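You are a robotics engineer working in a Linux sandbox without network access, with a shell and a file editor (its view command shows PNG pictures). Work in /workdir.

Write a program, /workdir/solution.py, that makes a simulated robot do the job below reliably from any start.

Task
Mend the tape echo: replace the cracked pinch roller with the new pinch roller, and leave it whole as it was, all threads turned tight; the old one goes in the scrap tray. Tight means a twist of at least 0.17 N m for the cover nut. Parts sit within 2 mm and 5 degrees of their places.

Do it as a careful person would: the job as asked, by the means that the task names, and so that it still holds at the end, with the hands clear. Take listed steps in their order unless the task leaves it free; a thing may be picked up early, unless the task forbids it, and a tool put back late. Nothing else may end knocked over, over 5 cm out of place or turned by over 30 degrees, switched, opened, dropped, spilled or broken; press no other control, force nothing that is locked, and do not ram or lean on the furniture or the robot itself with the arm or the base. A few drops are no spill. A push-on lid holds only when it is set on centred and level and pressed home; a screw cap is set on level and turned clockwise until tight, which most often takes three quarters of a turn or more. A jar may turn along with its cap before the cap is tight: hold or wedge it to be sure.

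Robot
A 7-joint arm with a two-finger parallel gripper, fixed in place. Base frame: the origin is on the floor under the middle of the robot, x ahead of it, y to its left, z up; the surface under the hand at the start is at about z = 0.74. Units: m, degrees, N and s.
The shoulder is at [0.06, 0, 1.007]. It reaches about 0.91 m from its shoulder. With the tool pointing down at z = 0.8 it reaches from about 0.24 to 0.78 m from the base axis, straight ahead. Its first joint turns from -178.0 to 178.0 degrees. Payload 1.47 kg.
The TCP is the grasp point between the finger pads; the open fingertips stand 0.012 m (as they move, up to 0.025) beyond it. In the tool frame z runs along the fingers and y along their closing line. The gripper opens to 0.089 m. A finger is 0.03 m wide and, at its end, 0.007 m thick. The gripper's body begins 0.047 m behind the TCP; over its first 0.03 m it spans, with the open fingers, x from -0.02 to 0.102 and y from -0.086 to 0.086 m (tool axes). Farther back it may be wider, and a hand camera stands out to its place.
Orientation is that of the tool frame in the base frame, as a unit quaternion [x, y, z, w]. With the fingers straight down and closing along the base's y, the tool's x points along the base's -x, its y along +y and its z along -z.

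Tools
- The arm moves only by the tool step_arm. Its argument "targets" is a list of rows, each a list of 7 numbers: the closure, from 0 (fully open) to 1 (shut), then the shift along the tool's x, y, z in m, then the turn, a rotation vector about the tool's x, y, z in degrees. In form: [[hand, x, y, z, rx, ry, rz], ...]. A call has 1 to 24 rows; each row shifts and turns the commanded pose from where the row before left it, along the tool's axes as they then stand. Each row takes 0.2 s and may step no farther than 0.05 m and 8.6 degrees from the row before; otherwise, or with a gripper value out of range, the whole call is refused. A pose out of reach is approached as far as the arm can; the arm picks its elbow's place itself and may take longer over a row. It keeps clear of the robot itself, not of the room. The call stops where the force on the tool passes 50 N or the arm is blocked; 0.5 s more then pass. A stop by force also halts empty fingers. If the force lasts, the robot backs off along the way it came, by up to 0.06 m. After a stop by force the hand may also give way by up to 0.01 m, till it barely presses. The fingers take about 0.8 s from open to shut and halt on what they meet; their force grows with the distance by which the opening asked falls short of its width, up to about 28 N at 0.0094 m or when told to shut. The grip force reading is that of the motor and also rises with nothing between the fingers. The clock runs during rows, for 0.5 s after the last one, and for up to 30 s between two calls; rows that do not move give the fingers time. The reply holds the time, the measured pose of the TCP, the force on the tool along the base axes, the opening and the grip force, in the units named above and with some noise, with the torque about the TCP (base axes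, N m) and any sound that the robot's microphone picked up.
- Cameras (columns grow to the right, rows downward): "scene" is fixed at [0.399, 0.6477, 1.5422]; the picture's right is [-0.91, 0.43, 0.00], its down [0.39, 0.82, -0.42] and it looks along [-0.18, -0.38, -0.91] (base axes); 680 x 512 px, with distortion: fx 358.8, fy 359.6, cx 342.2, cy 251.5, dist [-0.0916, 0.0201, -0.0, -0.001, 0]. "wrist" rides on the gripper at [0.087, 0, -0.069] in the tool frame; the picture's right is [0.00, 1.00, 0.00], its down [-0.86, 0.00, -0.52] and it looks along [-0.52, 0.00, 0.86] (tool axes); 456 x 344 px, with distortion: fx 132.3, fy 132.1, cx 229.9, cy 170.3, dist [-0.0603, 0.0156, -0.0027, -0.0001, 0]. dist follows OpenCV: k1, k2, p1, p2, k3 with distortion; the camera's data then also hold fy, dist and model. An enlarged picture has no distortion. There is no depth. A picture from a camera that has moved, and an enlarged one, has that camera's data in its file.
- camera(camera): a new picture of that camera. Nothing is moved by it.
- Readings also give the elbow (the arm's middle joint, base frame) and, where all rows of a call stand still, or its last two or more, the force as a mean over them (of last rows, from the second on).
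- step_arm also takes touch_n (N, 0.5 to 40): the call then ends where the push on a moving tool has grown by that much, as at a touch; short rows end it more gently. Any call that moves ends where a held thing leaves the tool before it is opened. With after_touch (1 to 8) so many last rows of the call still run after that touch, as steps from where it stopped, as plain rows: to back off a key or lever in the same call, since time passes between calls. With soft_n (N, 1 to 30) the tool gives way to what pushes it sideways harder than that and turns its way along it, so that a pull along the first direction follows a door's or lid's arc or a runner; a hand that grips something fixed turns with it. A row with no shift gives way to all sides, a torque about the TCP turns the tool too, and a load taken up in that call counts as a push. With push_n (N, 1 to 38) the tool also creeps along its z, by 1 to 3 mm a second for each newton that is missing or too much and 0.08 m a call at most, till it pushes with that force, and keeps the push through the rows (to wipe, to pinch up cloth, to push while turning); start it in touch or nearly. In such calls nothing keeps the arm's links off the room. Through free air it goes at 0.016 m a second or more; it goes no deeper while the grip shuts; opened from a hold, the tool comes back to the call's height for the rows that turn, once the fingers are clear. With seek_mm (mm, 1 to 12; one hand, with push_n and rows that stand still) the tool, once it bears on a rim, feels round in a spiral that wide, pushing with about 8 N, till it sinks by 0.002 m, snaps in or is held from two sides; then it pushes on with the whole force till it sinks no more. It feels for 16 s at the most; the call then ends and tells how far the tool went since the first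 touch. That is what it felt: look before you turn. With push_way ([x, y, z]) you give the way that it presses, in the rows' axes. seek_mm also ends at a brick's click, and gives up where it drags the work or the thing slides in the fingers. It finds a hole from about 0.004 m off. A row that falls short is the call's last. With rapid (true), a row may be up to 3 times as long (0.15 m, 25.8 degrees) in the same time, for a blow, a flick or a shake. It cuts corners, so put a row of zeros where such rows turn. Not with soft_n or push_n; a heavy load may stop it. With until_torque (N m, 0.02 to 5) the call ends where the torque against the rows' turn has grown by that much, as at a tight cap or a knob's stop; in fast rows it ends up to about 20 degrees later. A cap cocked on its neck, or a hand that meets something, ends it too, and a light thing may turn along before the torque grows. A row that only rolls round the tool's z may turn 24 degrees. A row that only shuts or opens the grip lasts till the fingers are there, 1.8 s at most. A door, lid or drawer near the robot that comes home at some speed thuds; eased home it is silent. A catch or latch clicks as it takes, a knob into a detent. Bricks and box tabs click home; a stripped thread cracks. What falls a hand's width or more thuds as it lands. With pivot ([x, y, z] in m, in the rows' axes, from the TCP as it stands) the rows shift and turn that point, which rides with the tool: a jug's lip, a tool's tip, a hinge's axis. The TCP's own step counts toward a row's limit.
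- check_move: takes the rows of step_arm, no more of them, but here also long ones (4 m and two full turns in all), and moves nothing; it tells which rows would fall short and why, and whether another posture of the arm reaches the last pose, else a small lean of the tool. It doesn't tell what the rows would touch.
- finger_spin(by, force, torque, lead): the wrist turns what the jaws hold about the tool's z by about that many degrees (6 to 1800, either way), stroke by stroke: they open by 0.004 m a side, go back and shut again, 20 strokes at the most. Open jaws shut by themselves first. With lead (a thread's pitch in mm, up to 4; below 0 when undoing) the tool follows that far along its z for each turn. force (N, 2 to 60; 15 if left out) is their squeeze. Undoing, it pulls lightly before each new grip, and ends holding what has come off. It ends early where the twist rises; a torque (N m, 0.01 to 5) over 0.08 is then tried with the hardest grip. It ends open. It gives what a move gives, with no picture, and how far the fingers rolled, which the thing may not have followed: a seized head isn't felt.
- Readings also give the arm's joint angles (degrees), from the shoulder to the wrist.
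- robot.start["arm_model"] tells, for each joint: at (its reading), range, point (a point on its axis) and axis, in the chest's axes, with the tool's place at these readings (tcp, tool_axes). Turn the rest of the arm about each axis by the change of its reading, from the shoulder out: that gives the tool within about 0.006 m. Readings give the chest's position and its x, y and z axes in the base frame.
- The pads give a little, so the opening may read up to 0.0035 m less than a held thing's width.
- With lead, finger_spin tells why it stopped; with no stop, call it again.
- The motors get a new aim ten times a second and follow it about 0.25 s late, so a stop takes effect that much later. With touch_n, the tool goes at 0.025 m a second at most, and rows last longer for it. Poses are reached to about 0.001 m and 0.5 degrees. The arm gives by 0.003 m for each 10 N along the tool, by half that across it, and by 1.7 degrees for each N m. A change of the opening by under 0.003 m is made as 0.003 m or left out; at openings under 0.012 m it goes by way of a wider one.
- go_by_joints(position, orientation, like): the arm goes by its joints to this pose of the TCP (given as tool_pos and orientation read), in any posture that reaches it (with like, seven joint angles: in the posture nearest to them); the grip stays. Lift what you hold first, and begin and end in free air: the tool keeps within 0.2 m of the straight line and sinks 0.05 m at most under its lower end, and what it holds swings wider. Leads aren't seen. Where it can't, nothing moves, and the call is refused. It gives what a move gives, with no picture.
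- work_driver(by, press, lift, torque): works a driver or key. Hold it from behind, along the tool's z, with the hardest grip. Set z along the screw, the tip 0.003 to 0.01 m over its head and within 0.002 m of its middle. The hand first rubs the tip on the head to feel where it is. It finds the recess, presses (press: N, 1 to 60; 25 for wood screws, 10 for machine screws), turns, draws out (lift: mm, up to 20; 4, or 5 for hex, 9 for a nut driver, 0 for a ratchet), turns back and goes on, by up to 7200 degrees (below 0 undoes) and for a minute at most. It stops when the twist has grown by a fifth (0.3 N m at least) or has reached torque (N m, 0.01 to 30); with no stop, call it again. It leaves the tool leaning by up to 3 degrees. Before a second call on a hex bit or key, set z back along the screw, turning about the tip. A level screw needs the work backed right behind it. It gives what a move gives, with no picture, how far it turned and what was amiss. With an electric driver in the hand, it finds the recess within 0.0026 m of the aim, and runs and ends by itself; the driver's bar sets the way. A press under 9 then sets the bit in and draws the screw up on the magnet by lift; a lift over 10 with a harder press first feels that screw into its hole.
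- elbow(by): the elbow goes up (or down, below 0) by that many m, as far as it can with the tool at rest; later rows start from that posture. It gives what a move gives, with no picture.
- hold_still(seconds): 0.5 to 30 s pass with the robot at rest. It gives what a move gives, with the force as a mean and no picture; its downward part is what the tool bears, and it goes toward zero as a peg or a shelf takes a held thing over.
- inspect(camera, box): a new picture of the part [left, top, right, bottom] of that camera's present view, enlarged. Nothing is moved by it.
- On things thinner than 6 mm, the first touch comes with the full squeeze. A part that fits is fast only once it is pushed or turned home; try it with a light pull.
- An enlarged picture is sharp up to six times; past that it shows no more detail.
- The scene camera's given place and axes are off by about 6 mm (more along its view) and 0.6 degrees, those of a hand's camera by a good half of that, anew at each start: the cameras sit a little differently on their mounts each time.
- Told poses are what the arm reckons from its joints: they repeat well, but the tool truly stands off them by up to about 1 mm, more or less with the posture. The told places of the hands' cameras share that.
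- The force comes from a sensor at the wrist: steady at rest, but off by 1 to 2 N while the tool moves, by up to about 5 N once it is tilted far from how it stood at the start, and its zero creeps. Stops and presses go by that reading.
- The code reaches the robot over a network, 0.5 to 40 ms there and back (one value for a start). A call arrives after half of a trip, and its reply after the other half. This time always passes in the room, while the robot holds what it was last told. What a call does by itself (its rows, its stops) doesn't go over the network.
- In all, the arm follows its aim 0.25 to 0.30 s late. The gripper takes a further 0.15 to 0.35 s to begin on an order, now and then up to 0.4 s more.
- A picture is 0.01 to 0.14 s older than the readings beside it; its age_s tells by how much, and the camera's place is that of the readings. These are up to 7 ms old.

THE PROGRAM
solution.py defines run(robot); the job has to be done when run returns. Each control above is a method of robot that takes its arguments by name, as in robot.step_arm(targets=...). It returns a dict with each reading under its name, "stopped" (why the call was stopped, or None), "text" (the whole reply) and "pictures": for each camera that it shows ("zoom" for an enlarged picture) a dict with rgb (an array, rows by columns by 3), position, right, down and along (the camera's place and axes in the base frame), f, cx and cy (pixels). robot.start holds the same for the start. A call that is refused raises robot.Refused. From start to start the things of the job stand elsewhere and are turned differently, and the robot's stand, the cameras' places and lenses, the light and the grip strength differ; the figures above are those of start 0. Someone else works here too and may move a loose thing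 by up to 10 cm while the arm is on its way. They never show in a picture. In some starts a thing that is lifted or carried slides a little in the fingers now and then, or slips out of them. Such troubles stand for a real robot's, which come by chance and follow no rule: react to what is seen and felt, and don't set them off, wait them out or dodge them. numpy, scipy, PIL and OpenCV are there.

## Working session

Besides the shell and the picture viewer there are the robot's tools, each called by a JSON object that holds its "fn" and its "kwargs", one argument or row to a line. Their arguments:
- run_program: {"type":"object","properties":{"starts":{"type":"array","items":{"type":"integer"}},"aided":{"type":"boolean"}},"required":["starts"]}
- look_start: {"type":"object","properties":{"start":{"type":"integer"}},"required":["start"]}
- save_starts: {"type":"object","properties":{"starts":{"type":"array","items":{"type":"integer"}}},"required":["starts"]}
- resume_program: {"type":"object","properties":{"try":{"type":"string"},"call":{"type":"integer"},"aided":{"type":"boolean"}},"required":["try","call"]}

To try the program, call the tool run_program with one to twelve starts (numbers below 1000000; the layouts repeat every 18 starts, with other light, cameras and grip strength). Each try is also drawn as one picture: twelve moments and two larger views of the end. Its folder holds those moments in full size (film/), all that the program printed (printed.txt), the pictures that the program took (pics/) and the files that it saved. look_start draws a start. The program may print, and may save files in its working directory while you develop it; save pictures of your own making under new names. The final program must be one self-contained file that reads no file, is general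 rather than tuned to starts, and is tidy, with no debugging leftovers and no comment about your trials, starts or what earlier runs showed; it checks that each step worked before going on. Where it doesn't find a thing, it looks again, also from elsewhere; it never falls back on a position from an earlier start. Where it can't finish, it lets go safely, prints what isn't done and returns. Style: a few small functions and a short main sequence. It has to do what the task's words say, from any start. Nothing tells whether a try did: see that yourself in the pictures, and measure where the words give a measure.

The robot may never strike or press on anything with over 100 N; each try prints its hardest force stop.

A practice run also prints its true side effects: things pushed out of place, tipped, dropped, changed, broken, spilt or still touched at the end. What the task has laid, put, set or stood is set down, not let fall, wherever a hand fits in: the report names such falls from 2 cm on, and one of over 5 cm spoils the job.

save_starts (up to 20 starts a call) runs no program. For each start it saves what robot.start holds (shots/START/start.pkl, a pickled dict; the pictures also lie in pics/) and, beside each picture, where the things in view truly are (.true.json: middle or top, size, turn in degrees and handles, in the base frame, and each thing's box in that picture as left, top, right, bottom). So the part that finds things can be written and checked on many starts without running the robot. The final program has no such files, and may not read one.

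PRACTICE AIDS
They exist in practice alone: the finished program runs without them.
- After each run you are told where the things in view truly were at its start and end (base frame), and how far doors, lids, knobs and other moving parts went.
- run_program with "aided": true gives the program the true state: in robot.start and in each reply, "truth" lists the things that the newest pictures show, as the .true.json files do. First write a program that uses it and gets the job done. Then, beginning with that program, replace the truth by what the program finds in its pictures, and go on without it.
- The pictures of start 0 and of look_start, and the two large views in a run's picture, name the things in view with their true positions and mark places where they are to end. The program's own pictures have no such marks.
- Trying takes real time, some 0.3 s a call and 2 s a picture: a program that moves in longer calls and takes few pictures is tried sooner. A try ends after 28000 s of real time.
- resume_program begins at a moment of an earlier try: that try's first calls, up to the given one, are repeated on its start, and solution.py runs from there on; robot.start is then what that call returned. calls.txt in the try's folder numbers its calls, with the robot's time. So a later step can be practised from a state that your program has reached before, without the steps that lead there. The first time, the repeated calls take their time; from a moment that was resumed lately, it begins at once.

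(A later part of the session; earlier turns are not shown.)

{"fn": "run_program", "kwargs": {
  "starts": [2,8,4,6,7,9],
  "aided": true
}}

```text
start 2: the program ran to its end; ended at 403 s after 230 calls; force stops 0; side effects: none; picture: runs/013_start2/film.png
truly, at the start (base frame, m): tape echo middle [0.641, -0.106, 0.8], turned -123.0 degrees; new pinch roller middle [0.783, 0.246, 0.747], turned 127.0 degrees; head cover middle [0.611, -0.087, 0.827], turned -123.0 degrees; cover nut middle [0.611, -0.087, 0.855], turned -123.0 degrees; scrap tray top [0.714, 0.141, 0.744], turned -146.0 degrees; tape echo time knob middle [0.566, -0.057, 0.778], turned to 135.0 degrees (shut 0.0, open 270.0); tape echo repeat knob middle [0.543, -0.093, 0.778], turned to 135.0 degrees (shut 0.0, open 270.0); tape echo mix knob middle [0.52, -0.128, 0.778], turned to 135.0 degrees (shut 0.0, open 270.0); scrap tray middle [0.714, 0.141, 0.753], turned -146.0 degrees
truly, at the end (base frame, m): tape echo middle [0.641, -0.106, 0.8], turned -123.0 degrees; head cover middle [0.611, -0.087, 0.827], turned -123.0 degrees; cover nut middle [0.611, -0.087, 0.861], turned -101.0 degrees; cracked pinch roller middle [0.714, 0.142, 0.751], turned -77.0 degrees; scrap tray top [0.714, 0.141, 0.744], turned -146.0 degrees; tape echo time knob middle [0.565, -0.057, 0.778], turned to 135.0 degrees (shut 0.0, open 270.0); tape echo repeat knob middle [0.543, -0.093, 0.778], turned to 135.0 degrees (shut 0.0, open 270.0); tape echo mix knob middle [0.52, -0.128, 0.778], turned to 135.0 degrees (shut 0.0, open 270.0); memory stick pack middle [0.62, -0.315, 0.748], turned -6.0 degrees; badge tin middle [0.52, -0.315, 0.749], turned -78.0 degrees; scrap tray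 middle [0.714, 0.141, 0.753], turned -146.0 degrees; cased cassette middle [0.75, -0.328, 0.775], turned 0.0 degrees; blue card box left side middle [0.633, -0.401, 0.741], turned to 0.0 degrees (shut 90.0, open 0.0); tape echo leaflet middle [0.953, 0.033, 0.873], turned -93.0 degrees; blue card box left front ear middle [0.532, -0.401, 0.741], turned to -0.0 degrees (shut 90.0, open 0.0); blue card box left lid wing middle [0.83, -0.411, 0.741], turned to 0.0 degrees (shut 90.0, open 0.0)
truly, parts that move: tape echo time knob turns from 0 (shut) to 270 (open) degrees: 135 at the start, 135 to 135 on the way, 135 at the end; tape echo repeat knob turns from 0 (shut) to 270 (open) degrees: 135 at the start, 135 to 135 on the way, 135 at the end; tape echo mix knob turns from 0 (shut) to 270 (open) degrees: 135 at the start, 135 to 135 on the way, 135 at the end; blue card box left side turns from 90 (shut) to 0 (open) degrees: 0 at the start, 0 to 0 on the way, 0 at the end; blue card box left front ear turns from 90 (shut) to 0 (open) degrees: -0 at the start, -0 to -0 on the way, -0 at the end; blue card box left back ear turns from 90 (shut) to 0 (open) degrees: 0 at the start, 0 to 0 on the way, 0 at the end; blue card box left lid wing turns from 90 (shut) to 0 (open) degrees: 0 at the start, 0 to 0 on the way, 0 at the end
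CAP pull [[0.1, -1.9, -6.8], [-1.3, -1.9, -11.2], [0.1, 0.0, -0.6]] pop 6
CAP push 16 snap [-2.3, 1.2, 15.3] 0.867 0.8657

start 8: the program ran to its end; ended at 386 s after 221 calls; force stops 1, the hardest at 50 N; side effects: none; picture: runs/013_start8/film.png
truly, at the start (base frame, m): tape echo middle [0.592, 0.024, 0.8], turned -91.0 degrees; new pinch roller middle [0.821, 0.042, 0.747], turned 98.0 degrees; head cover middle [0.556, 0.024, 0.827], turned -91.0 degrees; cover nut middle [0.556, 0.024, 0.855], turned -91.0 degrees; scrap tray top [0.666, 0.229, 0.744], turned 95.0 degrees; tape echo mix knob middle [0.502, -0.059, 0.778], turned to 135.0 degrees (shut 0.0, open 270.0); tape echo repeat knob middle [0.502, -0.017, 0.778], turned to 135.0 degrees (shut 0.0, open 270.0); tape echo time knob middle [0.502, 0.025, 0.778], turned to 135.0 degrees (shut 0.0, open 270.0); badge tin middle [0.52, -0.315, 0.749], turned -78.0 degrees
truly, at the end (base frame, m): tape echo middle [0.592, 0.024, 0.8], turned -91.0 degrees; head cover middle [0.557, 0.024, 0.827], turned -91.0 degrees; cover nut middle [0.702, 0.017, 0.747], turned -80.0 degrees; cracked pinch roller middle [0.664, 0.229, 0.751], turned -44.0 degrees; scrap tray top [0.666, 0.229, 0.744], turned 95.0 degrees; tape echo time knob middle [0.502, 0.025, 0.778], turned to 135.0 degrees (shut 0.0, open 270.0); tape echo repeat knob middle [0.502, -0.017, 0.778], turned to 135.0 degrees (shut 0.0, open 270.0); tape echo mix knob middle [0.501, -0.059, 0.778], turned to 135.0 degrees (shut 0.0, open 270.0); scrap tray middle [0.666, 0.229, 0.753], turned 95.0 degrees; tape echo leaflet middle [0.976, -0.039, 0.873], turned -84.0 degrees; cased cassette middle [0.75, -0.328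, 0.775], turned 0.0 degrees; memory stick pack middle [0.62, -0.315, 0.748], turned -6.0 degrees; badge tin middle [0.52, -0.315, 0.749], turned -78.0 degrees; blue card box left back ear middle [0.732, -0.401, 0.741], turned to 0.0 degrees (shut 90.0, open 0.0); blue card box left side middle [0.633, -0.401, 0.741], turned to 0.0 degrees (shut 90.0, open 0.0)
truly, parts that move: tape echo mix knob turns from 0 (shut) to 270 (open) degrees: 135 at the start, 135 to 135 on the way, 135 at the end; tape echo repeat knob turns from 0 (shut) to 270 (open) degrees: 135 at the start, 135 to 135 on the way, 135 at the end; tape echo time knob turns from 0 (shut) to 270 (open) degrees: 135 at the start, 135 to 135 on the way, 135 at the end; blue card box left front ear turns from 90 (shut) to 0 (open) degrees: -0 at the start, -0 to -0 on the way, -0 at the end; blue card box left side turns from 90 (shut) to 0 (open) degrees: 0 at the start, 0 to 0 on the way, 0 at the end; blue card box left back ear turns from 90 (shut) to 0 (open) degrees: 0 at the start, 0 to 0 on the way, 0 at the end; blue card box left lid wing turns from 90 (shut) to 0 (open) degrees: 0 at the start, 0 to 0 on the way, 0 at the end
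CAP pull [[1.8, -0.2, -6.2], [2.0, -0.2, -9.3], [-0.5, -0.2, -0.7]] pop 5
CAP push 16 snap [-2.3, 1.0, 16.0] 0.8679 0.8664
SLID gripped cover nut [ 0.1  0.  40.8] 180
LOST

start 4: the program ran to its end; ended at 387 s after 212 calls; force stops 0; side effects: none; picture: runs/013_start4/film.png
truly, at the start (base frame, m): tape echo middle [0.39, 0.454, 0.8], turned -49.0 degrees; new pinch roller middle [0.481, 0.541, 0.747], turned -48.0 degrees; head cover middle [0.364, 0.43, 0.827], turned -49.0 degrees; cover nut middle [0.364, 0.43, 0.855], turned -49.0 degrees; scrap tray top [0.211, 0.602, 0.744], turned -96.0 degrees; tape echo mix knob middle [0.378, 0.331, 0.778], turned to 135.0 degrees (shut 0.0, open 270.0); tape echo repeat knob middle [0.35, 0.363, 0.778], turned to 135.0 degrees (shut 0.0, open 270.0); tape echo time knob middle [0.323, 0.395, 0.778], turned to 135.0 degrees (shut 0.0, open 270.0); badge tin middle [0.59, 0.216, 0.749], turned -33.0 degrees; memory stick pack middle [0.661, 0.286, 0.748], turned 39.0 degrees; blue card box left front ear middle [0.659, 0.163, 0.741], turned to -0.0 degrees (shut 90.0, open 0.0)
truly, at the end (base frame, m): tape echo middle [0.39, 0.453, 0.8], turned -49.0 degrees; head cover middle [0.363, 0.43, 0.827], turned -49.0 degrees; cover nut middle [0.364, 0.43, 0.861], turned -3.0 degrees; cracked pinch roller middle [0.211, 0.602, 0.751], turned -13.0 degrees; scrap tray top [0.211, 0.602, 0.744], turned -96.0 degrees; tape echo time knob middle [0.323, 0.395, 0.778], turned to 135.0 degrees (shut 0.0, open 270.0); tape echo repeat knob middle [0.351, 0.363, 0.778], turned to 135.0 degrees (shut 0.0, open 270.0); tape echo mix knob middle [0.378, 0.331, 0.778], turned to 135.0 degrees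 (shut 0.0, open 270.0); scrap tray middle [0.211, 0.602, 0.753], turned -96.0 degrees; badge tin middle [0.59, 0.216, 0.749], turned -33.0 degrees; memory stick pack middle [0.661, 0.286, 0.748], turned 39.0 degrees; cased cassette middle [0.763, 0.369, 0.775], turned 45.0 degrees; tape echo leaflet middle [0.605, 0.786, 0.873], turned -58.0 degrees; blue card box left front ear middle [0.659, 0.163, 0.741], turned to -0.0 degrees (shut 90.0, open 0.0)
truly, parts that move: tape echo mix knob turns from 0 (shut) to 270 (open) degrees: 135 at the start, 135 to 135 on the way, 135 at the end; tape echo repeat knob turns from 0 (shut) to 270 (open) degrees: 135 at the start, 135 to 135 on the way, 135 at the end; tape echo time knob turns from 0 (shut) to 270 (open) degrees: 135 at the start, 135 to 135 on the way, 135 at the end; blue card box left front ear turns from 90 (shut) to 0 (open) degrees: -0 at the start, -0 to -0 on the way, -0 at the end; blue card box left side turns from 90 (shut) to 0 (open) degrees: 0 at the start, 0 to 0 on the way, 0 at the end; blue card box left back ear turns from 90 (shut) to 0 (open) degrees: 0 at the start, 0 to 0 on the way, 0 at the end
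CAP pull [[1.8, 1.6, -11.3], [2.6, 2.2, -12.8], [0.5, -0.7, 0.1]] pop 7
CAP push 25 snap [-0.7, -1.9, 25.2] 0.8681 0.8661

start 6: the program ran to its end; ended at 396 s after 218 calls; force stops 0; side effects: none; picture: runs/013_start6/film.png
truly, at the start (base frame, m): tape echo middle [0.477, 0.328, 0.8], turned -60.0 degrees; new pinch roller middle [0.3, 0.414, 0.747], turned -93.0 degrees; head cover middle [0.446, 0.31, 0.827], turned -60.0 degrees; cover nut middle [0.446, 0.31, 0.855], turned -60.0 degrees; scrap tray top [0.189, 0.442, 0.744], turned 108.0 degrees; badge tin middle [0.555, 0.11, 0.749], turned -33.0 degrees; tape echo mix knob middle [0.442, 0.21, 0.778], turned to 135.0 degrees (shut 0.0, open 270.0); blue card box left front ear middle [0.624, 0.057, 0.741], turned to -0.0 degrees (shut 90.0, open 0.0); tape echo repeat knob middle [0.421, 0.247, 0.778], turned to 135.0 degrees (shut 0.0, open 270.0); blue card box inner wall middle [0.674, -0.062, 0.741], turned to 0.0 degrees (shut 90.0, open 0.0); tape echo time knob middle [0.4, 0.283, 0.778], turned to 135.0 degrees (shut 0.0, open 270.0); blue card box wall top middle [0.692, -0.044, 0.741], turned to -0.0 degrees (shut 90.0, open 0.0); memory stick pack middle [0.626, 0.18, 0.748], turned 39.0 degrees; blue card box front wall middle [0.71, -0.025, 0.741], turned to -0.0 degrees (shut 90.0, open 0.0)
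truly, at the end (base frame, m): tape echo middle [0.477, 0.328, 0.8], turned -60.0 degrees; head cover middle [0.446, 0.31, 0.827], turned -60.0 degrees; cover nut middle [0.446, 0.31, 0.861], turned -3.0 degrees; cracked pinch roller middle [0.189, 0.442, 0.751], turned -17.0 degrees; scrap tray top [0.189, 0.442, 0.744], turned 108.0 degrees; tape echo time knob middle [0.399, 0.283, 0.778], turned to 135.0 degrees (shut 0.0, open 270.0); tape echo repeat knob middle [0.42, 0.247, 0.778], turned to 135.0 degrees (shut 0.0, open 270.0); tape echo mix knob middle [0.441, 0.21, 0.778], turned to 135.0 degrees (shut 0.0, open 270.0); memory stick pack middle [0.626, 0.18, 0.748], turned 39.0 degrees; badge tin middle [0.555, 0.11, 0.749], turned -33.0 degrees; cased cassette middle [0.727, 0.263, 0.775], turned 45.0 degrees; scrap tray middle [0.189, 0.442, 0.753], turned 108.0 degrees; blue card box left side middle [0.696, 0.129, 0.741], turned to 0.0 degrees (shut 90.0, open 0.0); blue card box left front ear middle [0.624, 0.057, 0.741], turned to -0.0 degrees (shut 90.0, open 0.0); tape echo leaflet middle [0.526, 0.661, 0.873], turned -34.0 degrees; blue card box left lid wing middle [0.842, 0.261, 0.741], turned to 0.0 degrees (shut 90.0, open 0.0)
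truly, parts that move: tape echo mix knob turns from 0 (shut) to 270 (open) degrees: 135 at the start, 135 to 135 on the way, 135 at the end; blue card box left front ear turns from 90 (shut) to 0 (open) degrees: -0 at the start, -0 to -0 on the way, -0 at the end; tape echo repeat knob turns from 0 (shut) to 270 (open) degrees: 135 at the start, 135 to 135 on the way, 135 at the end; blue card box inner wall turns from 90 (shut) to 0 (open) degrees: 0 at the start, 0 to 0 on the way, 0 at the end; tape echo time knob turns from 0 (shut) to 270 (open) degrees: 135 at the start, 135 to 135 on the way, 135 at the end; blue card box wall top turns from 90 (shut) to 0 (open) degrees: -0 at the start, -0 to -0 on the way, -0 at the end; blue card box front wall turns from 90 (shut) to 0 (open) degrees: -0 at the start, -0 to -0 on the way, -0 at the end; blue card box left side turns from 90 (shut) to 0 (open) degrees: 0 at the start, 0 to 0 on the way, 0 at the end
CAP pull [[4.9, 2.4, -14.8], [3.1, 0.5, -15.2], [-0.3, 0.8, -0.6]] pop 11
SLID carried roller cap [-0.7  0.5 22.9] 4
CAP push 25 snap [-1.3, -0.7, 24.6] 0.8676 0.8662

start 7: the program ran to its end; ended at 395 s after 216 calls; force stops 0; side effects: none; picture: runs/013_start7/film.png
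truly, at the start (base frame, m): tape echo middle [0.588, -0.016, 0.8], turned -93.0 degrees; new pinch roller middle [0.544, 0.167, 0.747], turned 36.0 degrees; head cover middle [0.552, -0.014, 0.827], turned -93.0 degrees; cover nut middle [0.552, -0.014, 0.855], turned -93.0 degrees; scrap tray top [0.71, 0.205, 0.744], turned -90.0 degrees; tape echo time knob middle [0.498, -0.012, 0.778], turned to 135.0 degrees (shut 0.0, open 270.0); tape echo repeat knob middle [0.497, -0.054, 0.778], turned to 135.0 degrees (shut 0.0, open 270.0); tape echo mix knob middle [0.495, -0.096, 0.778], turned to 135.0 degrees (shut 0.0, open 270.0)
truly, at the end (base frame, m): tape echo middle [0.588, -0.016, 0.8], turned -93.0 degrees; head cover middle [0.551, -0.014, 0.827], turned -93.0 degrees; cover nut middle [0.552, -0.014, 0.861], turned -26.0 degrees; cracked pinch roller middle [0.71, 0.204, 0.751], turned -72.0 degrees; scrap tray top [0.71, 0.205, 0.744], turned -90.0 degrees; tape echo time knob middle [0.498, -0.012, 0.778], turned to 135.0 degrees (shut 0.0, open 270.0); tape echo repeat knob middle [0.496, -0.054, 0.778], turned to 135.0 degrees (shut 0.0, open 270.0); tape echo mix knob middle [0.494, -0.096, 0.778], turned to 135.0 degrees (shut 0.0, open 270.0); scrap tray middle [0.71, 0.205, 0.753], turned -90.0 degrees; badge tin middle [0.52, -0.315, 0.749], turned -78.0 degrees; memory stick pack middle [0.62, -0.315, 0.748], turned -6.0 degrees; cased cassette middle [0.75, -0.329, 0.775], turned 0.0 degrees; tape echo leaflet middle [0.94, 0.086, 0.873], turned -88.0 degrees; blue card box left front ear middle [0.532, -0.401, 0.741], turned to -0.0 degrees (shut 90.0, open 0.0); blue card box left side middle [0.633, -0.401, 0.741], turned to 0.0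 degrees (shut 90.0, open 0.0)
truly, parts that move: tape echo time knob turns from 0 (shut) to 270 (open) degrees: 135 at the start, 135 to 135 on the way, 135 at the end; tape echo repeat knob turns from 0 (shut) to 270 (open) degrees: 135 at the start, 135 to 135 on the way, 135 at the end; tape echo mix knob turns from 0 (shut) to 270 (open) degrees: 135 at the start, 135 to 135 on the way, 135 at the end; blue card box left front ear turns from 90 (shut) to 0 (open) degrees: -0 at the start, -0 to -0 on the way, -0 at the end; blue card box left side turns from 90 (shut) to 0 (open) degrees: 0 at the start, 0 to 0 on the way, 0 at the end; blue card box left back ear turns from 90 (shut) to 0 (open) degrees: 0 at the start, 0 to 0 on the way, 0 at the end
CAP pull [[3.9, 0.4, -12.2], [4.1, 0.4, -14.0], [0.2, 0.1, 0.0]] pop 11
SLID carried roller cap [-0.2  0.3 23. ] 4
CAP push 25 snap [-2.1, 0.9, 25.2] 0.868 0.8664

start 9: the program ran to its end; ended at 403 s after 218 calls; force stops 0; side effects: none; picture: runs/013_start9/film.png
truly, at the start (base frame, m): tape echo middle [0.568, -0.074, 0.8], turned -69.0 degrees; new pinch roller middle [0.336, 0.076, 0.747], turned 115.0 degrees; head cover middle [0.535, -0.086, 0.827], turned -69.0 degrees; cover nut middle [0.535, -0.086, 0.855], turned -69.0 degrees; scrap tray top [0.458, 0.166, 0.744], turned 24.0 degrees; tape echo mix knob middle [0.514, -0.184, 0.778], turned to 135.0 degrees (shut 0.0, open 270.0); tape echo repeat knob middle [0.499, -0.145, 0.778], turned to 135.0 degrees (shut 0.0, open 270.0); badge tin middle [0.37, -0.315, 0.749], turned -78.0 degrees; tape echo time knob middle [0.484, -0.105, 0.778], turned to 135.0 degrees (shut 0.0, open 270.0); memory stick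 pack middle [0.47, -0.315, 0.748], turned -6.0 degrees; blue card box left front ear middle [0.382, -0.401, 0.741], turned to -0.0 degrees (shut 90.0, open 0.0); cased cassette middle [0.6, -0.328, 0.775], turned 0.0 degrees; blue card box left side middle [0.483, -0.401, 0.741], turned to 0.0 degrees (shut 90.0, open 0.0); blue card box left back ear middle [0.582, -0.401, 0.741], turned to 0.0 degrees (shut 90.0, open 0.0)
truly, at the end (base frame, m): tape echo middle [0.568, -0.074, 0.8], turned -69.0 degrees; head cover middle [0.535, -0.086, 0.827], turned -69.0 degrees; cover nut middle [0.535, -0.086, 0.861], turned 32.0 degrees; cracked pinch roller middle [0.46, 0.166, 0.751], turned -67.0 degrees; scrap tray top [0.458, 0.166, 0.744], turned 24.0 degrees; tape echo time knob middle [0.484, -0.105, 0.778], turned to 135.0 degrees (shut 0.0, open 270.0); tape echo repeat knob middle [0.499, -0.144, 0.778], turned to 135.0 degrees (shut 0.0, open 270.0); tape echo mix knob middle [0.514, -0.184, 0.778], turned to 135.0 degrees (shut 0.0, open 270.0); cased cassette middle [0.6, -0.328, 0.775], turned 0.0 degrees; memory stick pack middle [0.47, -0.315, 0.748], turned -6.0 degrees; scrap tray middle [0.458, 0.166, 0.753], turned 24.0 degrees; badge tin middle [0.37, -0.315, 0.749], turned -78.0 degrees; tape echo leaflet middle [0.836, 0.039, 0.873], turned -88.0 degrees; blue card box left side middle [0.483, -0.401, 0.741], turned to 0.0 degrees (shut 90.0, open 0.0); blue card box left front ear middle [0.382, -0.401, 0.741], turned to -0.0 degrees (shut 90.0, open 0.0); blue card box left lid wing middle [0.68, -0.411, 0.741], turned to 0.0 degrees (shut 90.0, open 0.0)
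truly, parts that move: tape echo mix knob turns from 0 (shut) to 270 (open) degrees: 135 at the start, 135 to 135 on the way, 135 at the end; tape echo repeat knob turns from 0 (shut) to 270 (open) degrees: 135 at the start, 135 to 135 on the way, 135 at the end; tape echo time knob turns from 0 (shut) to 270 (open) degrees: 135 at the start, 135 to 135 on the way, 135 at the end; blue card box left front ear turns from 90 (shut) to 0 (open) degrees: -0 at the start, -0 to -0 on the way, -0 at the end; blue card box left side turns from 90 (shut) to 0 (open) degrees: 0 at the start, 0 to 0 on the way, 0 at the end; blue card box left back ear turns from 90 (shut) to 0 (open) degrees: 0 at the start, 0 to 0 on the way, 0 at the end; blue card box left lid wing turns from 90 (shut) to 0 (open) degrees: 0 at the start, 0 to 0 on the way, 0 at the end
CAP pull [[3.8, -0.7, -12.3], [1.4, -0.2, -13.9], [0.8, -0.1, 1.5]] pop 8
CAP push 25 snap [-1.6, 1.8, 25.1] 0.8677 0.8661
```

```bash
cd /workdir; ls; ls dev runs; cat dev/lib0.py
```

```text
dev
pics
runs
shots
solution.py
start0
dev:
a.png
e1.py
e10.py
e11.py
e2.py
e3.py
e4.py
e5.py
e6.py
e7.py
e8.py
e9.py
lib0.py
mk.sh
mont.py
scenes0.png
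scenes1.png
scenes2.png
vis.py

runs:
002_start4
003_start0
004_start0
005_start0
006_start0
007_start0
008_start0
009_start0
010_start0
010_start7
011_start7
012_start1
012_start3
012_start5
013_start2
013_start4
013_start6
013_start7
013_start8
013_start9
import numpy as np, cv2, pickle
from scipy.spatial.transform import Rotation as Rot
np.set_printoptions(precision=4, suppress=True, linewidth=160)
def down(yaw):
    c,s=np.cos(np.radians(yaw)),np.sin(np.radians(yaw))
    return np.array([[c,s,0],[s,-c,0],[0,0,-1.]])
class Arm:
    def __init__(s,robot):
        s.robot=robot; s.r=robot.start; s.grip=0. if s.r.get('gripper_width',0)>0.085 else 1.; s.log=[]
    def call(s,name,**k):
        r=getattr(s.robot,name)(**k)
        if 'tool_pos' in r: s.r=r
        return r
    @property
    def p(s): return np.array(s.r['tool_pos'])
    @property
    def R(s): return Rot.from_quat(s.r['orientation']).as_matrix()
    def rows(s,p,R,step=0.045,turn=8.):
        p0,R0=s.p,s.R
        rv=Rot.from_matrix(R0.T@R).as_rotvec()
        n=int(max(1,np.ceil(np.linalg.norm(p-p0)/step),np.ceil(np.degrees(np.linalg.norm(rv))/turn)))
        out=[]
        for i in range(n):
            Ri=R0@Rot.from_rotvec(rv*i/n).as_matrix()
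            out.append([s.grip,*(Ri.T@(p-p0)/n),*np.degrees(rv/n)])
        return [[float(x) for x in r] for r in out]
    def move(s,p,R=None,step=0.045,**k):
        p=np.array(p,float); R=s.R if R is None else R
        rows=s.rows(p,R,step)
        for i in range(0,len(rows),24):
            r=s.call('step_arm',targets=rows[i:i+24],**k)
            if r['stopped']: break
        s.show('move %s'%p)
        return r
    def hand(s,g,n=1):
        s.grip=g
        r=s.call('step_arm',targets=[[g,0,0,0,0,0,0]]*n); s.show('hand %.2f'%g); return r
    def show(s,tag):
        r=s.r
        print(tag,'| t',r['clock'],'p',r['tool_pos'],'yaw %.1f'%np.degrees(np.arctan2(s.R[1,0],s.R[0,0])),'F',r['force'],'M',r['moment'],'w',r['gripper_width'],'gf',r['grip_force'],'j',r['joint angles'],'STOP' if r['stopped'] else '',r['stopped'] or '')
    def look(s,box=None,cam='wrist'):
        r=s.call('camera',camera=cam) if box is None else s.call('inspect',camera=cam,box=[int(b) for b in box])
        return r
def truth(r,name):
    for t in r['truth']:
        if t['name']==name and 'centre' in t: return t
def brief(r): print('   >>',' / '.join(l for l in r['text'].split('\n') if not l.startswith(('chest','elbow','orient','truth','joint angles'))))
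def tr(r,*names):
    for t in r['truth']:
        if (not names and not any(k in t['name'] for k in ('knob','blue','badge','memory','cased','leaflet'))) or t['name'] in names: print('    T',t)
def cam_of(a):
    R=a.R; return a.p+R@np.array([0.087,0,-0.069]), R@np.array([0,1,0.]),R@np.array([-0.8563,0,-0.5164]),R@np.array([-0.5164,0,0.8563])
def zoom_at(a,P,k=5):
    c,r,d,al=cam_of(a); v=np.array(P)-c
    u=230+132.3*(v@r)/(v@al); w=170+132.3*(v@d)/(v@al)
    return a.look([u-228/k,w-172/k,u+228/k,w+172/k])
def T(a,name):
    r=a.call('hold_still',seconds=0.5)
    t=truth(r,name)
    return t
def fine(a,p,R,n=4,tol=0.0003):
    p=np.array(p,float)
    for i in range(n):
        rows=a.rows(p,R)+[[a.grip,0,0,0,0,0,0]]*2
        a.call('step_arm',targets=rows[-24:]) if len(rows)<=24 else a.move(p,R)
        e=a.p-p; print('   fine err mm',(e*1000).round(1),'deg',np.degrees(Rot.from_matrix(a.R.T@R).as_rotvec()).round(2))
        if np.linalg.norm(e[:2])<tol: break
def inhand(a,name,k=4):
    r=a.look([230-228/k,185-172/k,230+228/k,185+172/k]); t=truth(r,name)
    if t: print('   INHAND',name,(a.R.T@(np.array(t['centre'])-a.p)*1000).round(1),'tilt',t['tilt'],'yaw',t['yaw'],t['centre'],'w',a.r['gripper_width'])
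    else: print('   INHAND',name,'not seen','w',a.r['gripper_width'])
    return t
def gw(w): return 1-w/0.0888
```

```bash
cd /workdir; cat dev/e11.py; cat dev/vis.py; cat dev/mont.py; cat dev/mk.sh
```

```text
import json,builtins
def print(*x,**k):
    with open('log.txt','a') as f: builtins.print(*x,file=f)
    if str(x[0]).startswith(('MOVED','LOST','SLID','CAP')): builtins.print(*x)
def run(robot):
    a=Arm(robot); a.show=lambda t: print('  ',t,a.r['tool_pos'],a.r['force'],a.r['gripper_width'],a.r['stopped'][:90],a.r.get('heard','')) if a.r['stopped'] else (print('   HEARD',a.r['heard'],t) if a.r.get('heard') else None)
    known={}; meta=[]
    def upd(r):
        for t in r['truth']:
            k=t['name']
            if 'size' not in t: continue
            c=t.get('centre') or t['top']
            if 'top' in t: t=dict(t,centre=c); 
            known[k]=t
    def shot(tag,box=None,cam='wrist'):
        r=a.look(box,cam); upd(r)
        meta.append(dict(tag=tag,pic=list(r['pictures'].values())[0],truth=r['truth'],tool=a.p,R=a.R,w=a.r['gripper_width'],j=a.r['joint angles']))
        pickle.dump([dict(m,pic={k:v for k,v in m['pic'].items() if k!='rgb'}) for m in meta],open('meta.pkl','wb'))
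        return r
    def zoom(tag,P,k):
        c,r,d,al=cam_of(a); v=np.array(P)-c
        u=230+132.3*(v@r)/(v@al); w=170+132.3*(v@d)/(v@al)
        return shot(tag,[u-228/k,w-172/k,u+228/k,w+172/k])
    def held(name,tag='held'):
        r=shot(tag+' '+name,[230-57,185-43,230+57,185+43]); t=truth(r,name)
        off=(a.R.T@(np.array(t['centre'])-a.p)*1000).round(1) if t else None
        print('INHAND',tag,name,off,t and ('tilt',t['tilt'],t['centre']),'w',a.r['gripper_width'],'gf',a.r['grip_force'],'t',a.r['clock'])
        if off is not None and (np.hypot(*off[:2])>2.5 or t['tilt']>3 or not 17<off[2]<25.5): print('SLID',tag,name,off,t['tilt'])
        if a.r['gripper_width']<0.01 or t is None or np.linalg.norm(off)>60:
            a.move(a.p+[0,0,0.08]); r=shot('lost'); tr(r,name); r=shot('lost',cam='scene'); tr(r,name); raise StopIteration
        return t
    def go(p,yaw):
        y0=np.degrees(np.arctan2(a.R[1,0],a.R[0,0])); az0=np.degrees(np.arctan2(a.p[1],a.p[0]-0.06)); az=np.degrees(np.arctan2(p[1],p[0]-0.06))
        j=a.r['joint angles']; rel0=j[6]
        wrap=lambda x:(x+180)%360-180
        d=-(wrap(az-yaw)-rel0)+(az-az0); d=wrap(yaw-y0)+360*round((d-wrap(yaw-y0))/360)
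        n=int(abs(d)//100)+1; p0=a.p
        for i in range(1,n+1): a.move(p0+(np.array(p)-p0)*i/n,down(y0+d*i/n))
    upd(robot.start)
    stud=np.array(known['cover nut']['centre'])*[1,1,0]; yaw=known['head cover']['yaw']; c,s=np.cos(np.radians(yaw)),np.sin(np.radians(yaw))
    E=lambda x,y,z: stud+np.array([c*x-s*y,s*x+c*y,z])
    az=np.degrees(np.arctan2(stud[1],stud[0]-0.06)); rad=np.array([np.cos(np.radians(az)),np.sin(np.radians(az)),0])
    a.move([*a.p[:2],1.12]); r=a.call('go_by_joints',position=list(stud+[0,0,1.1]),orientation=list(Rot.from_matrix(down(az)).as_quat()),like=[az,0,0,90,0,90,0]); print('gbj',r['text'])
    shot('survey')
    for v in (0,100):
        for u in (0,152,304): shot('tile',[u,v,u+152,v+115])
    N=E(0,0,0.862)
    for p,y in ((E(0,0,1.0),az),(E(0,0,0.91),az-90),(E(0,0,0.91),az),(E(0.04,0,0.91),az),(E(-0.04,-0.05,0.91),az),(E(0,0,0.91),az+90)):
        go(p,y); a.call('hold_still',seconds=0.5); zoom('calib',N,6); 
        if p[2]>0.95 or y!=az: zoom('cover',N,2)
    go(E(0,0,1.0),az)
    roller0=np.array(known['new pinch roller']['centre']); tray0=np.array(known['scrap tray']['centre'])
    pts=np.array([E(0,0.035,0)[:2],roller0[:2],tray0[:2],E(-0.12,-0.04,0)[:2],E(-0.12,0.11,0)[:2]]+([np.array(known['tape echo leaflet']['centre'][:2])] if 'tape echo leaflet' in known else []))
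    cand=np.random.RandomState(0).dirichlet(np.ones(len(pts))*0.3,4000)@pts
    def boxd(q,t):
        cc,ss=np.cos(np.radians(t['yaw'])),np.sin(np.radians(t['yaw'])); d=q-np.array(t['centre'][:2])
        l=np.abs(np.stack([d@[cc,ss],d@[-ss,cc]],-1))-np.array(t['size'][:2])/2
        return np.linalg.norm(np.maximum(l,0),axis=-1)
    sc=np.min([boxd(cand,t)-(0.05 if 'leaflet' in k else 0) for k,t in known.items()],0)-np.maximum(0,np.hypot(cand[:,0]-0.06,cand[:,1])-0.68)*3
    spot=np.r_[cand[np.argmax(np.minimum(sc,0.07)-0.02*np.linalg.norm(cand-stud[:2],axis=1))],0]; print('spot',spot)
    def bestyaw(p):
        z=np.degrees(np.arctan2(p[1],p[0]-0.06)); best=None
        for y in z+np.arange(-165,166,15):
            R=down(y); pp=lambda L:(p+np.array(L)@R.T)[:,:2]
            fing=pp([[x,yy,0] for x in(-.015,.015) for yy in(-.045,0,.045)]); body=pp([[0.1,0,0],[0.06,0,0],[0,.07,0],[0,-.07,0],[-.05,0,0]])
            v=min(min(boxd(fing,known[k]).min() for k in ('tape echo','scrap tray')),0.02)*3+min(min(boxd(body,known[k]).min() for k in ('tape echo','tape echo leaflet') if k in known),0.03)-abs(y-z)*1e-5
            if best is None or v>best[0]: best=(v,y)
        return best[1]
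    Yc,Yr=yaw+180,yaw+90; sp=E(0.05,-0.006,0); still=lambda n:[[a.grip,0,0,0,0,0,0]]*n
    def setdown(p,w):
        a.move(p+[0,0,0.012]); a.move(p-[0,0,0.012],step=0.002,touch_n=2); a.hand(gw(w))
    def pick(name,y,w,dz,up):
        for i in range(3):
            p=np.array(known[name]['centre'])+[0,0,dz]
            go([p[0],p[1],max(a.p[2],0.915)],y); a.hand(gw(w)); a.move(p+[0,0,0.045]); zoom('near '+name,p-[0,0,dz],2 if 'cover' in name and 'nut' not in name else 5)
            q=np.array(known[name]['centre'])+[0,0,dz]
            if np.linalg.norm(q-p)<0.004: break
            print('MOVED',name,p,q); a.move([*a.p[:2],0.93]); shot('moved')
        a.move(q+[0,0,0.02]); a.move(q,step=0.003,touch_n=4); a.hand(1.); held(name,'gripped')
        if name=='roller cap' and q[2]<0.87:
            fs=[]
            for i in range(14):
                r=a.call('step_arm',targets=[[1,0,0,-0.001,0,0,0]],soft_n=2); fs.append(r['force'])
                if r.get('heard'): break
            print('CAP pull',fs[-3:],r.get('heard'),len(fs)); q=a.p
        a.move(q+[0,0,0.015],step=0.002); a.move([q[0],q[1],up]); held(name,'lifted')
    def fit(name,P,y,z0,z1,n):
        go([P[0],P[1],a.p[2]],y); t=held(name,'carried'); off=np.array(t['centre'])-a.p
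        a.move(P+[0,0,z0]-off); a.move(P+[0,0,z0]-off); held(name,'above')
        a.move(P+[0,0,z1-0.003]-off,step=0.002,touch_n=3)
        if a.p[2]+off[2]>z1+0.003:
            r=a.call('step_arm',targets=still(4),push_n=n,seek_mm=3); print('   seek',r['stopped'],r.get('heard'),r['clock'])
        held(name,'fitted')
    try:
        go(E(0,0,0.92),az-150); a.hand(0.55); a.move(E(0,0,0.895)); a.move(E(0,0,0.875),step=0.004)
        for i in range(4):
            r=a.call('finger_spin',by=-1800,lead=-1.0,torque=0.6); print('spin',r['stopped'],r['fingers rolled'],r['strokes'],r['clock'],r['tool_pos'],r['joint angles'])
            if r['stopped']: break
        a.grip=1.; held('cover nut','gripped'); a.move([*a.p[:2],0.905],step=0.005); held('cover nut','lifted')
        yn=bestyaw(spot); go(spot+[0,0,0.905],yn); held('cover nut','carried'); setdown(spot+[0,0,0.768],0.04); shot('set nut',[173,142,287,228]); a.move([*a.p[:2],0.92])
        pick('head cover',Yc,0.075,0.023,0.915)
        go(E(0,0.07,0.915),Yc); held('head cover','carried'); setdown(E(0,0.07,0.858),0.075); a.move([*a.p[:2],0.93]); shot('open',[116,84,344,256])
        go(sp+[0,0,0.93],Yr); zoom('open',sp+[0,0,0.83],2.5)
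        pick('roller cap',Yr,0.034,0.022,0.905); zoom('spindle old',sp+[0,0,0.83],6)
        go(E(0.04,0.07,0.905),Yr); held('roller cap','carried'); setdown(E(0.04,0.07,0.883),0.034); a.move([*a.p[:2],0.92])
        pick('cracked pinch roller',Yr,0.036,0.02,0.905); zoom('spindle',sp+[0,0,0.83],6)
        for i in range(2):
            tp=np.array(known['scrap tray']['centre'])*[1,1,0]; go(tp+[0,0,0.905],bestyaw(tp)); zoom('tray',tp+[0,0,0.76],2)
            q=np.array(known['scrap tray']['centre'])*[1,1,0]
            if np.linalg.norm(q-tp)<0.004: break
            print('MOVED tray',tp,q)
        held('cracked pinch roller','carried'); setdown(tp+[0,0,0.771],0.036); a.move([*a.p[:2],0.85]); zoom('in tray',tp+[0,0,0.76],3); a.move([*a.p[:2],0.92])
        q=np.array(known['new pinch roller']['centre']); rr=np.hypot(q[0]-0.06,q[1])
        if rr>0.70:
            z=np.degrees(np.arctan2(q[1],q[0]-0.06)); go(q*[1,1,0]*0.85+[0,0,0.92],z); zoom('far roller',q,3)
            for lean in (0,5,10,15,20):
                R=down(z)@Rot.from_euler('y',lean,degrees=True).as_matrix(); p=q-R@[0,0,0.0235]
                r=robot.check_move(targets=[[a.grip,*(a.R.T@(p-a.p)),*np.degrees(Rot.from_matrix(a.R.T@R).as_rotvec())]]); print('check',lean,{k:v for k,v in r.items() if k!='truth'})
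            R=down(z)@Rot.from_euler('y',15,degrees=True).as_matrix(); p=q-R@[0,0,0.0235]
            a.hand(gw(0.04)); a.move(p-R[:,2]*0.06,R); zoom('near new pinch roller',q,5); a.move(p,R,step=0.004,touch_n=3); a.hand(1.); held('new pinch roller','gripped')
            a.move(p-R[:,2]*0.17); held('new pinch roller','lifted'); R=down(Yr)@Rot.from_euler('y',15,degrees=True).as_matrix(); p=E(-0.04,0.07,0.863)-R@[0,0,0.0235]
            a.move(p+[0,0,0.03],R); setdown(p,0.04); a.move(p+[0,0,0.04]); shot('regrasp'); a.move(p+[0,0,0.04],down(Yr))
        pick('new pinch roller',Yr if rr>0.70 else bestyaw(np.array(known['new pinch roller']['centre'])),0.04,0.02,0.905)
        fit('new pinch roller',sp,Yr,0.852,0.823,6); a.hand(gw(0.036)); a.move(sp+[0,0,0.888]); zoom('spindle new',sp+[0,0,0.83],5); a.move(sp+[0,0,0.92])
        pick('roller cap',Yr,0.034,0.022,0.905)
        fit('roller cap',sp,Yr,0.85,0.837,8); a.hand(gw(0.034)); cp=a.p*[1,1,0]; a.move(cp+[0,0,0.88]); a.hand(0.9); a.move(cp+[0,0,0.862],step=0.002,touch_n=3); z0=a.p[2]
        for n in (8,12,16,20,25,30,36):
            r=a.call('step_arm',targets=still(8),push_n=n,soft_n=2)
            if r.get('heard'): break
        print('CAP push',n,r.get('heard'),r['force'],z0,r['tool_pos'][2]); a.move(cp+[0,0,0.9]); a.hand(gw(0.034)); r=zoom('capped',sp+[0,0,0.84],5); tr(r,'roller cap','new pinch roller'); a.move(sp+[0,0,0.93])
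        pick('head cover',Yc,0.075,0.023,0.915)
        fit('head cover',stud,Yc,0.875,0.827,6); a.hand(gw(0.075)); a.move([*a.p[:2],0.92]); shot('closed',[116,84,344,256])
        pick('cover nut',yn,0.04,0.02,0.905)
        fit('cover nut',stud,Yc,0.873,0.861,4); a.hand(gw(0.04)); a.move([*a.p[:2],0.92]); zoom('nut on',N,5)
    except StopIteration: print('LOST')
import json, cv2, numpy as np, glob
from scipy.spatial.transform import Rotation as Rot
np.set_printoptions(precision=4, suppress=True, linewidth=170)
def load(f):
    d=json.load(open(f[:-4]+'.json'))
    for k in ('position','right','down','along','dist'):
        if k in d: d[k]=np.array(d[k],float)
    d['rgb']=cv2.imread(f)[:,:,::-1].copy()
    return d
def project(p,P):
    v=(np.asarray(P)-p['position'])@np.array([p['right'],p['down'],p['along']]).T
    x,y=v[...,0]/v[...,2],v[...,1]/v[...,2]
    if 'dist' in p:
        k1,k2,p1,p2,k3=p['dist']; r=x*x+y*y; s=1+k1*r+k2*r*r+k3*r**3
        x,y=x*s+2*p1*x*y+p2*(r+2*x*x),y*s+p1*(r+2*y*y)+2*p2*x*y
    return np.stack([p['cx']+p['f']*x,p['cy']+p.get('fy',p['f'])*y],-1)
def ortho(p,c,yaw,z,half,res):
    hx,hy=(half,half) if np.isscalar(half) else half
    X,Y=np.meshgrid(np.arange(-hx,hx,res),-np.arange(-hy,hy,res))
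    cs,sn=np.cos(np.radians(yaw)),np.sin(np.radians(yaw))
    P=np.stack([c[0]+cs*X-sn*Y,c[1]+sn*X+cs*Y,0*X+z],-1)
    uv=project(p,P).astype('f4')
    return cv2.remap(p['rgb'],uv[...,0],uv[...,1],cv2.INTER_LINEAR)
def grid(im,res,step=0.01):
    im=im.copy(); h,w=im.shape[:2]; n=step/res
    o=im.copy()
    for i in range(-50,51):
        cv2.line(o,(int(round(w/2+i*n)),0),(int(round(w/2+i*n)),h),(0,255,0) if i%5 else (255,0,255),1)
        cv2.line(o,(0,int(round(h/2+i*n))),(w,int(round(h/2+i*n))),(0,255,0) if i%5 else (255,0,255),1)
    return cv2.addWeighted(im,.7,o,.3,0)
import sys, cv2, numpy as np
def mont(files,out,cols=3,w=None):
    ims=[cv2.imread(f) if isinstance(f,str) else f for f in files]
    if w: ims=[cv2.resize(i,(w,int(i.shape[0]*w/i.shape[1])),interpolation=cv2.INTER_AREA if w<i.shape[1] else cv2.INTER_CUBIC) for i in ims]
    H=max(i.shape[0] for i in ims); W=max(i.shape[1] for i in ims)
    rows=-(-len(ims)//cols)
    o=np.zeros((rows*H,cols*W,3),np.uint8)
    for k,i in enumerate(ims):
        o[k//cols*H:k//cols*H+i.shape[0],k%cols*W:k%cols*W+i.shape[1]]=i
        if isinstance(files[k],str): cv2.putText(o,files[k].split('/')[-1][:-4],(k%cols*W+3,k//cols*H+12),0,0.4,(0,255,0),1)
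    cv2.imwrite(out,o)
if __name__=='__main__':
    mont(sys.argv[3:],'/workdir/dev/a.png',int(sys.argv[1]),int(sys.argv[2]) or None)
#!/bin/bash
cat /workdir/dev/lib0.py "$1" > /workdir/solution.py
```

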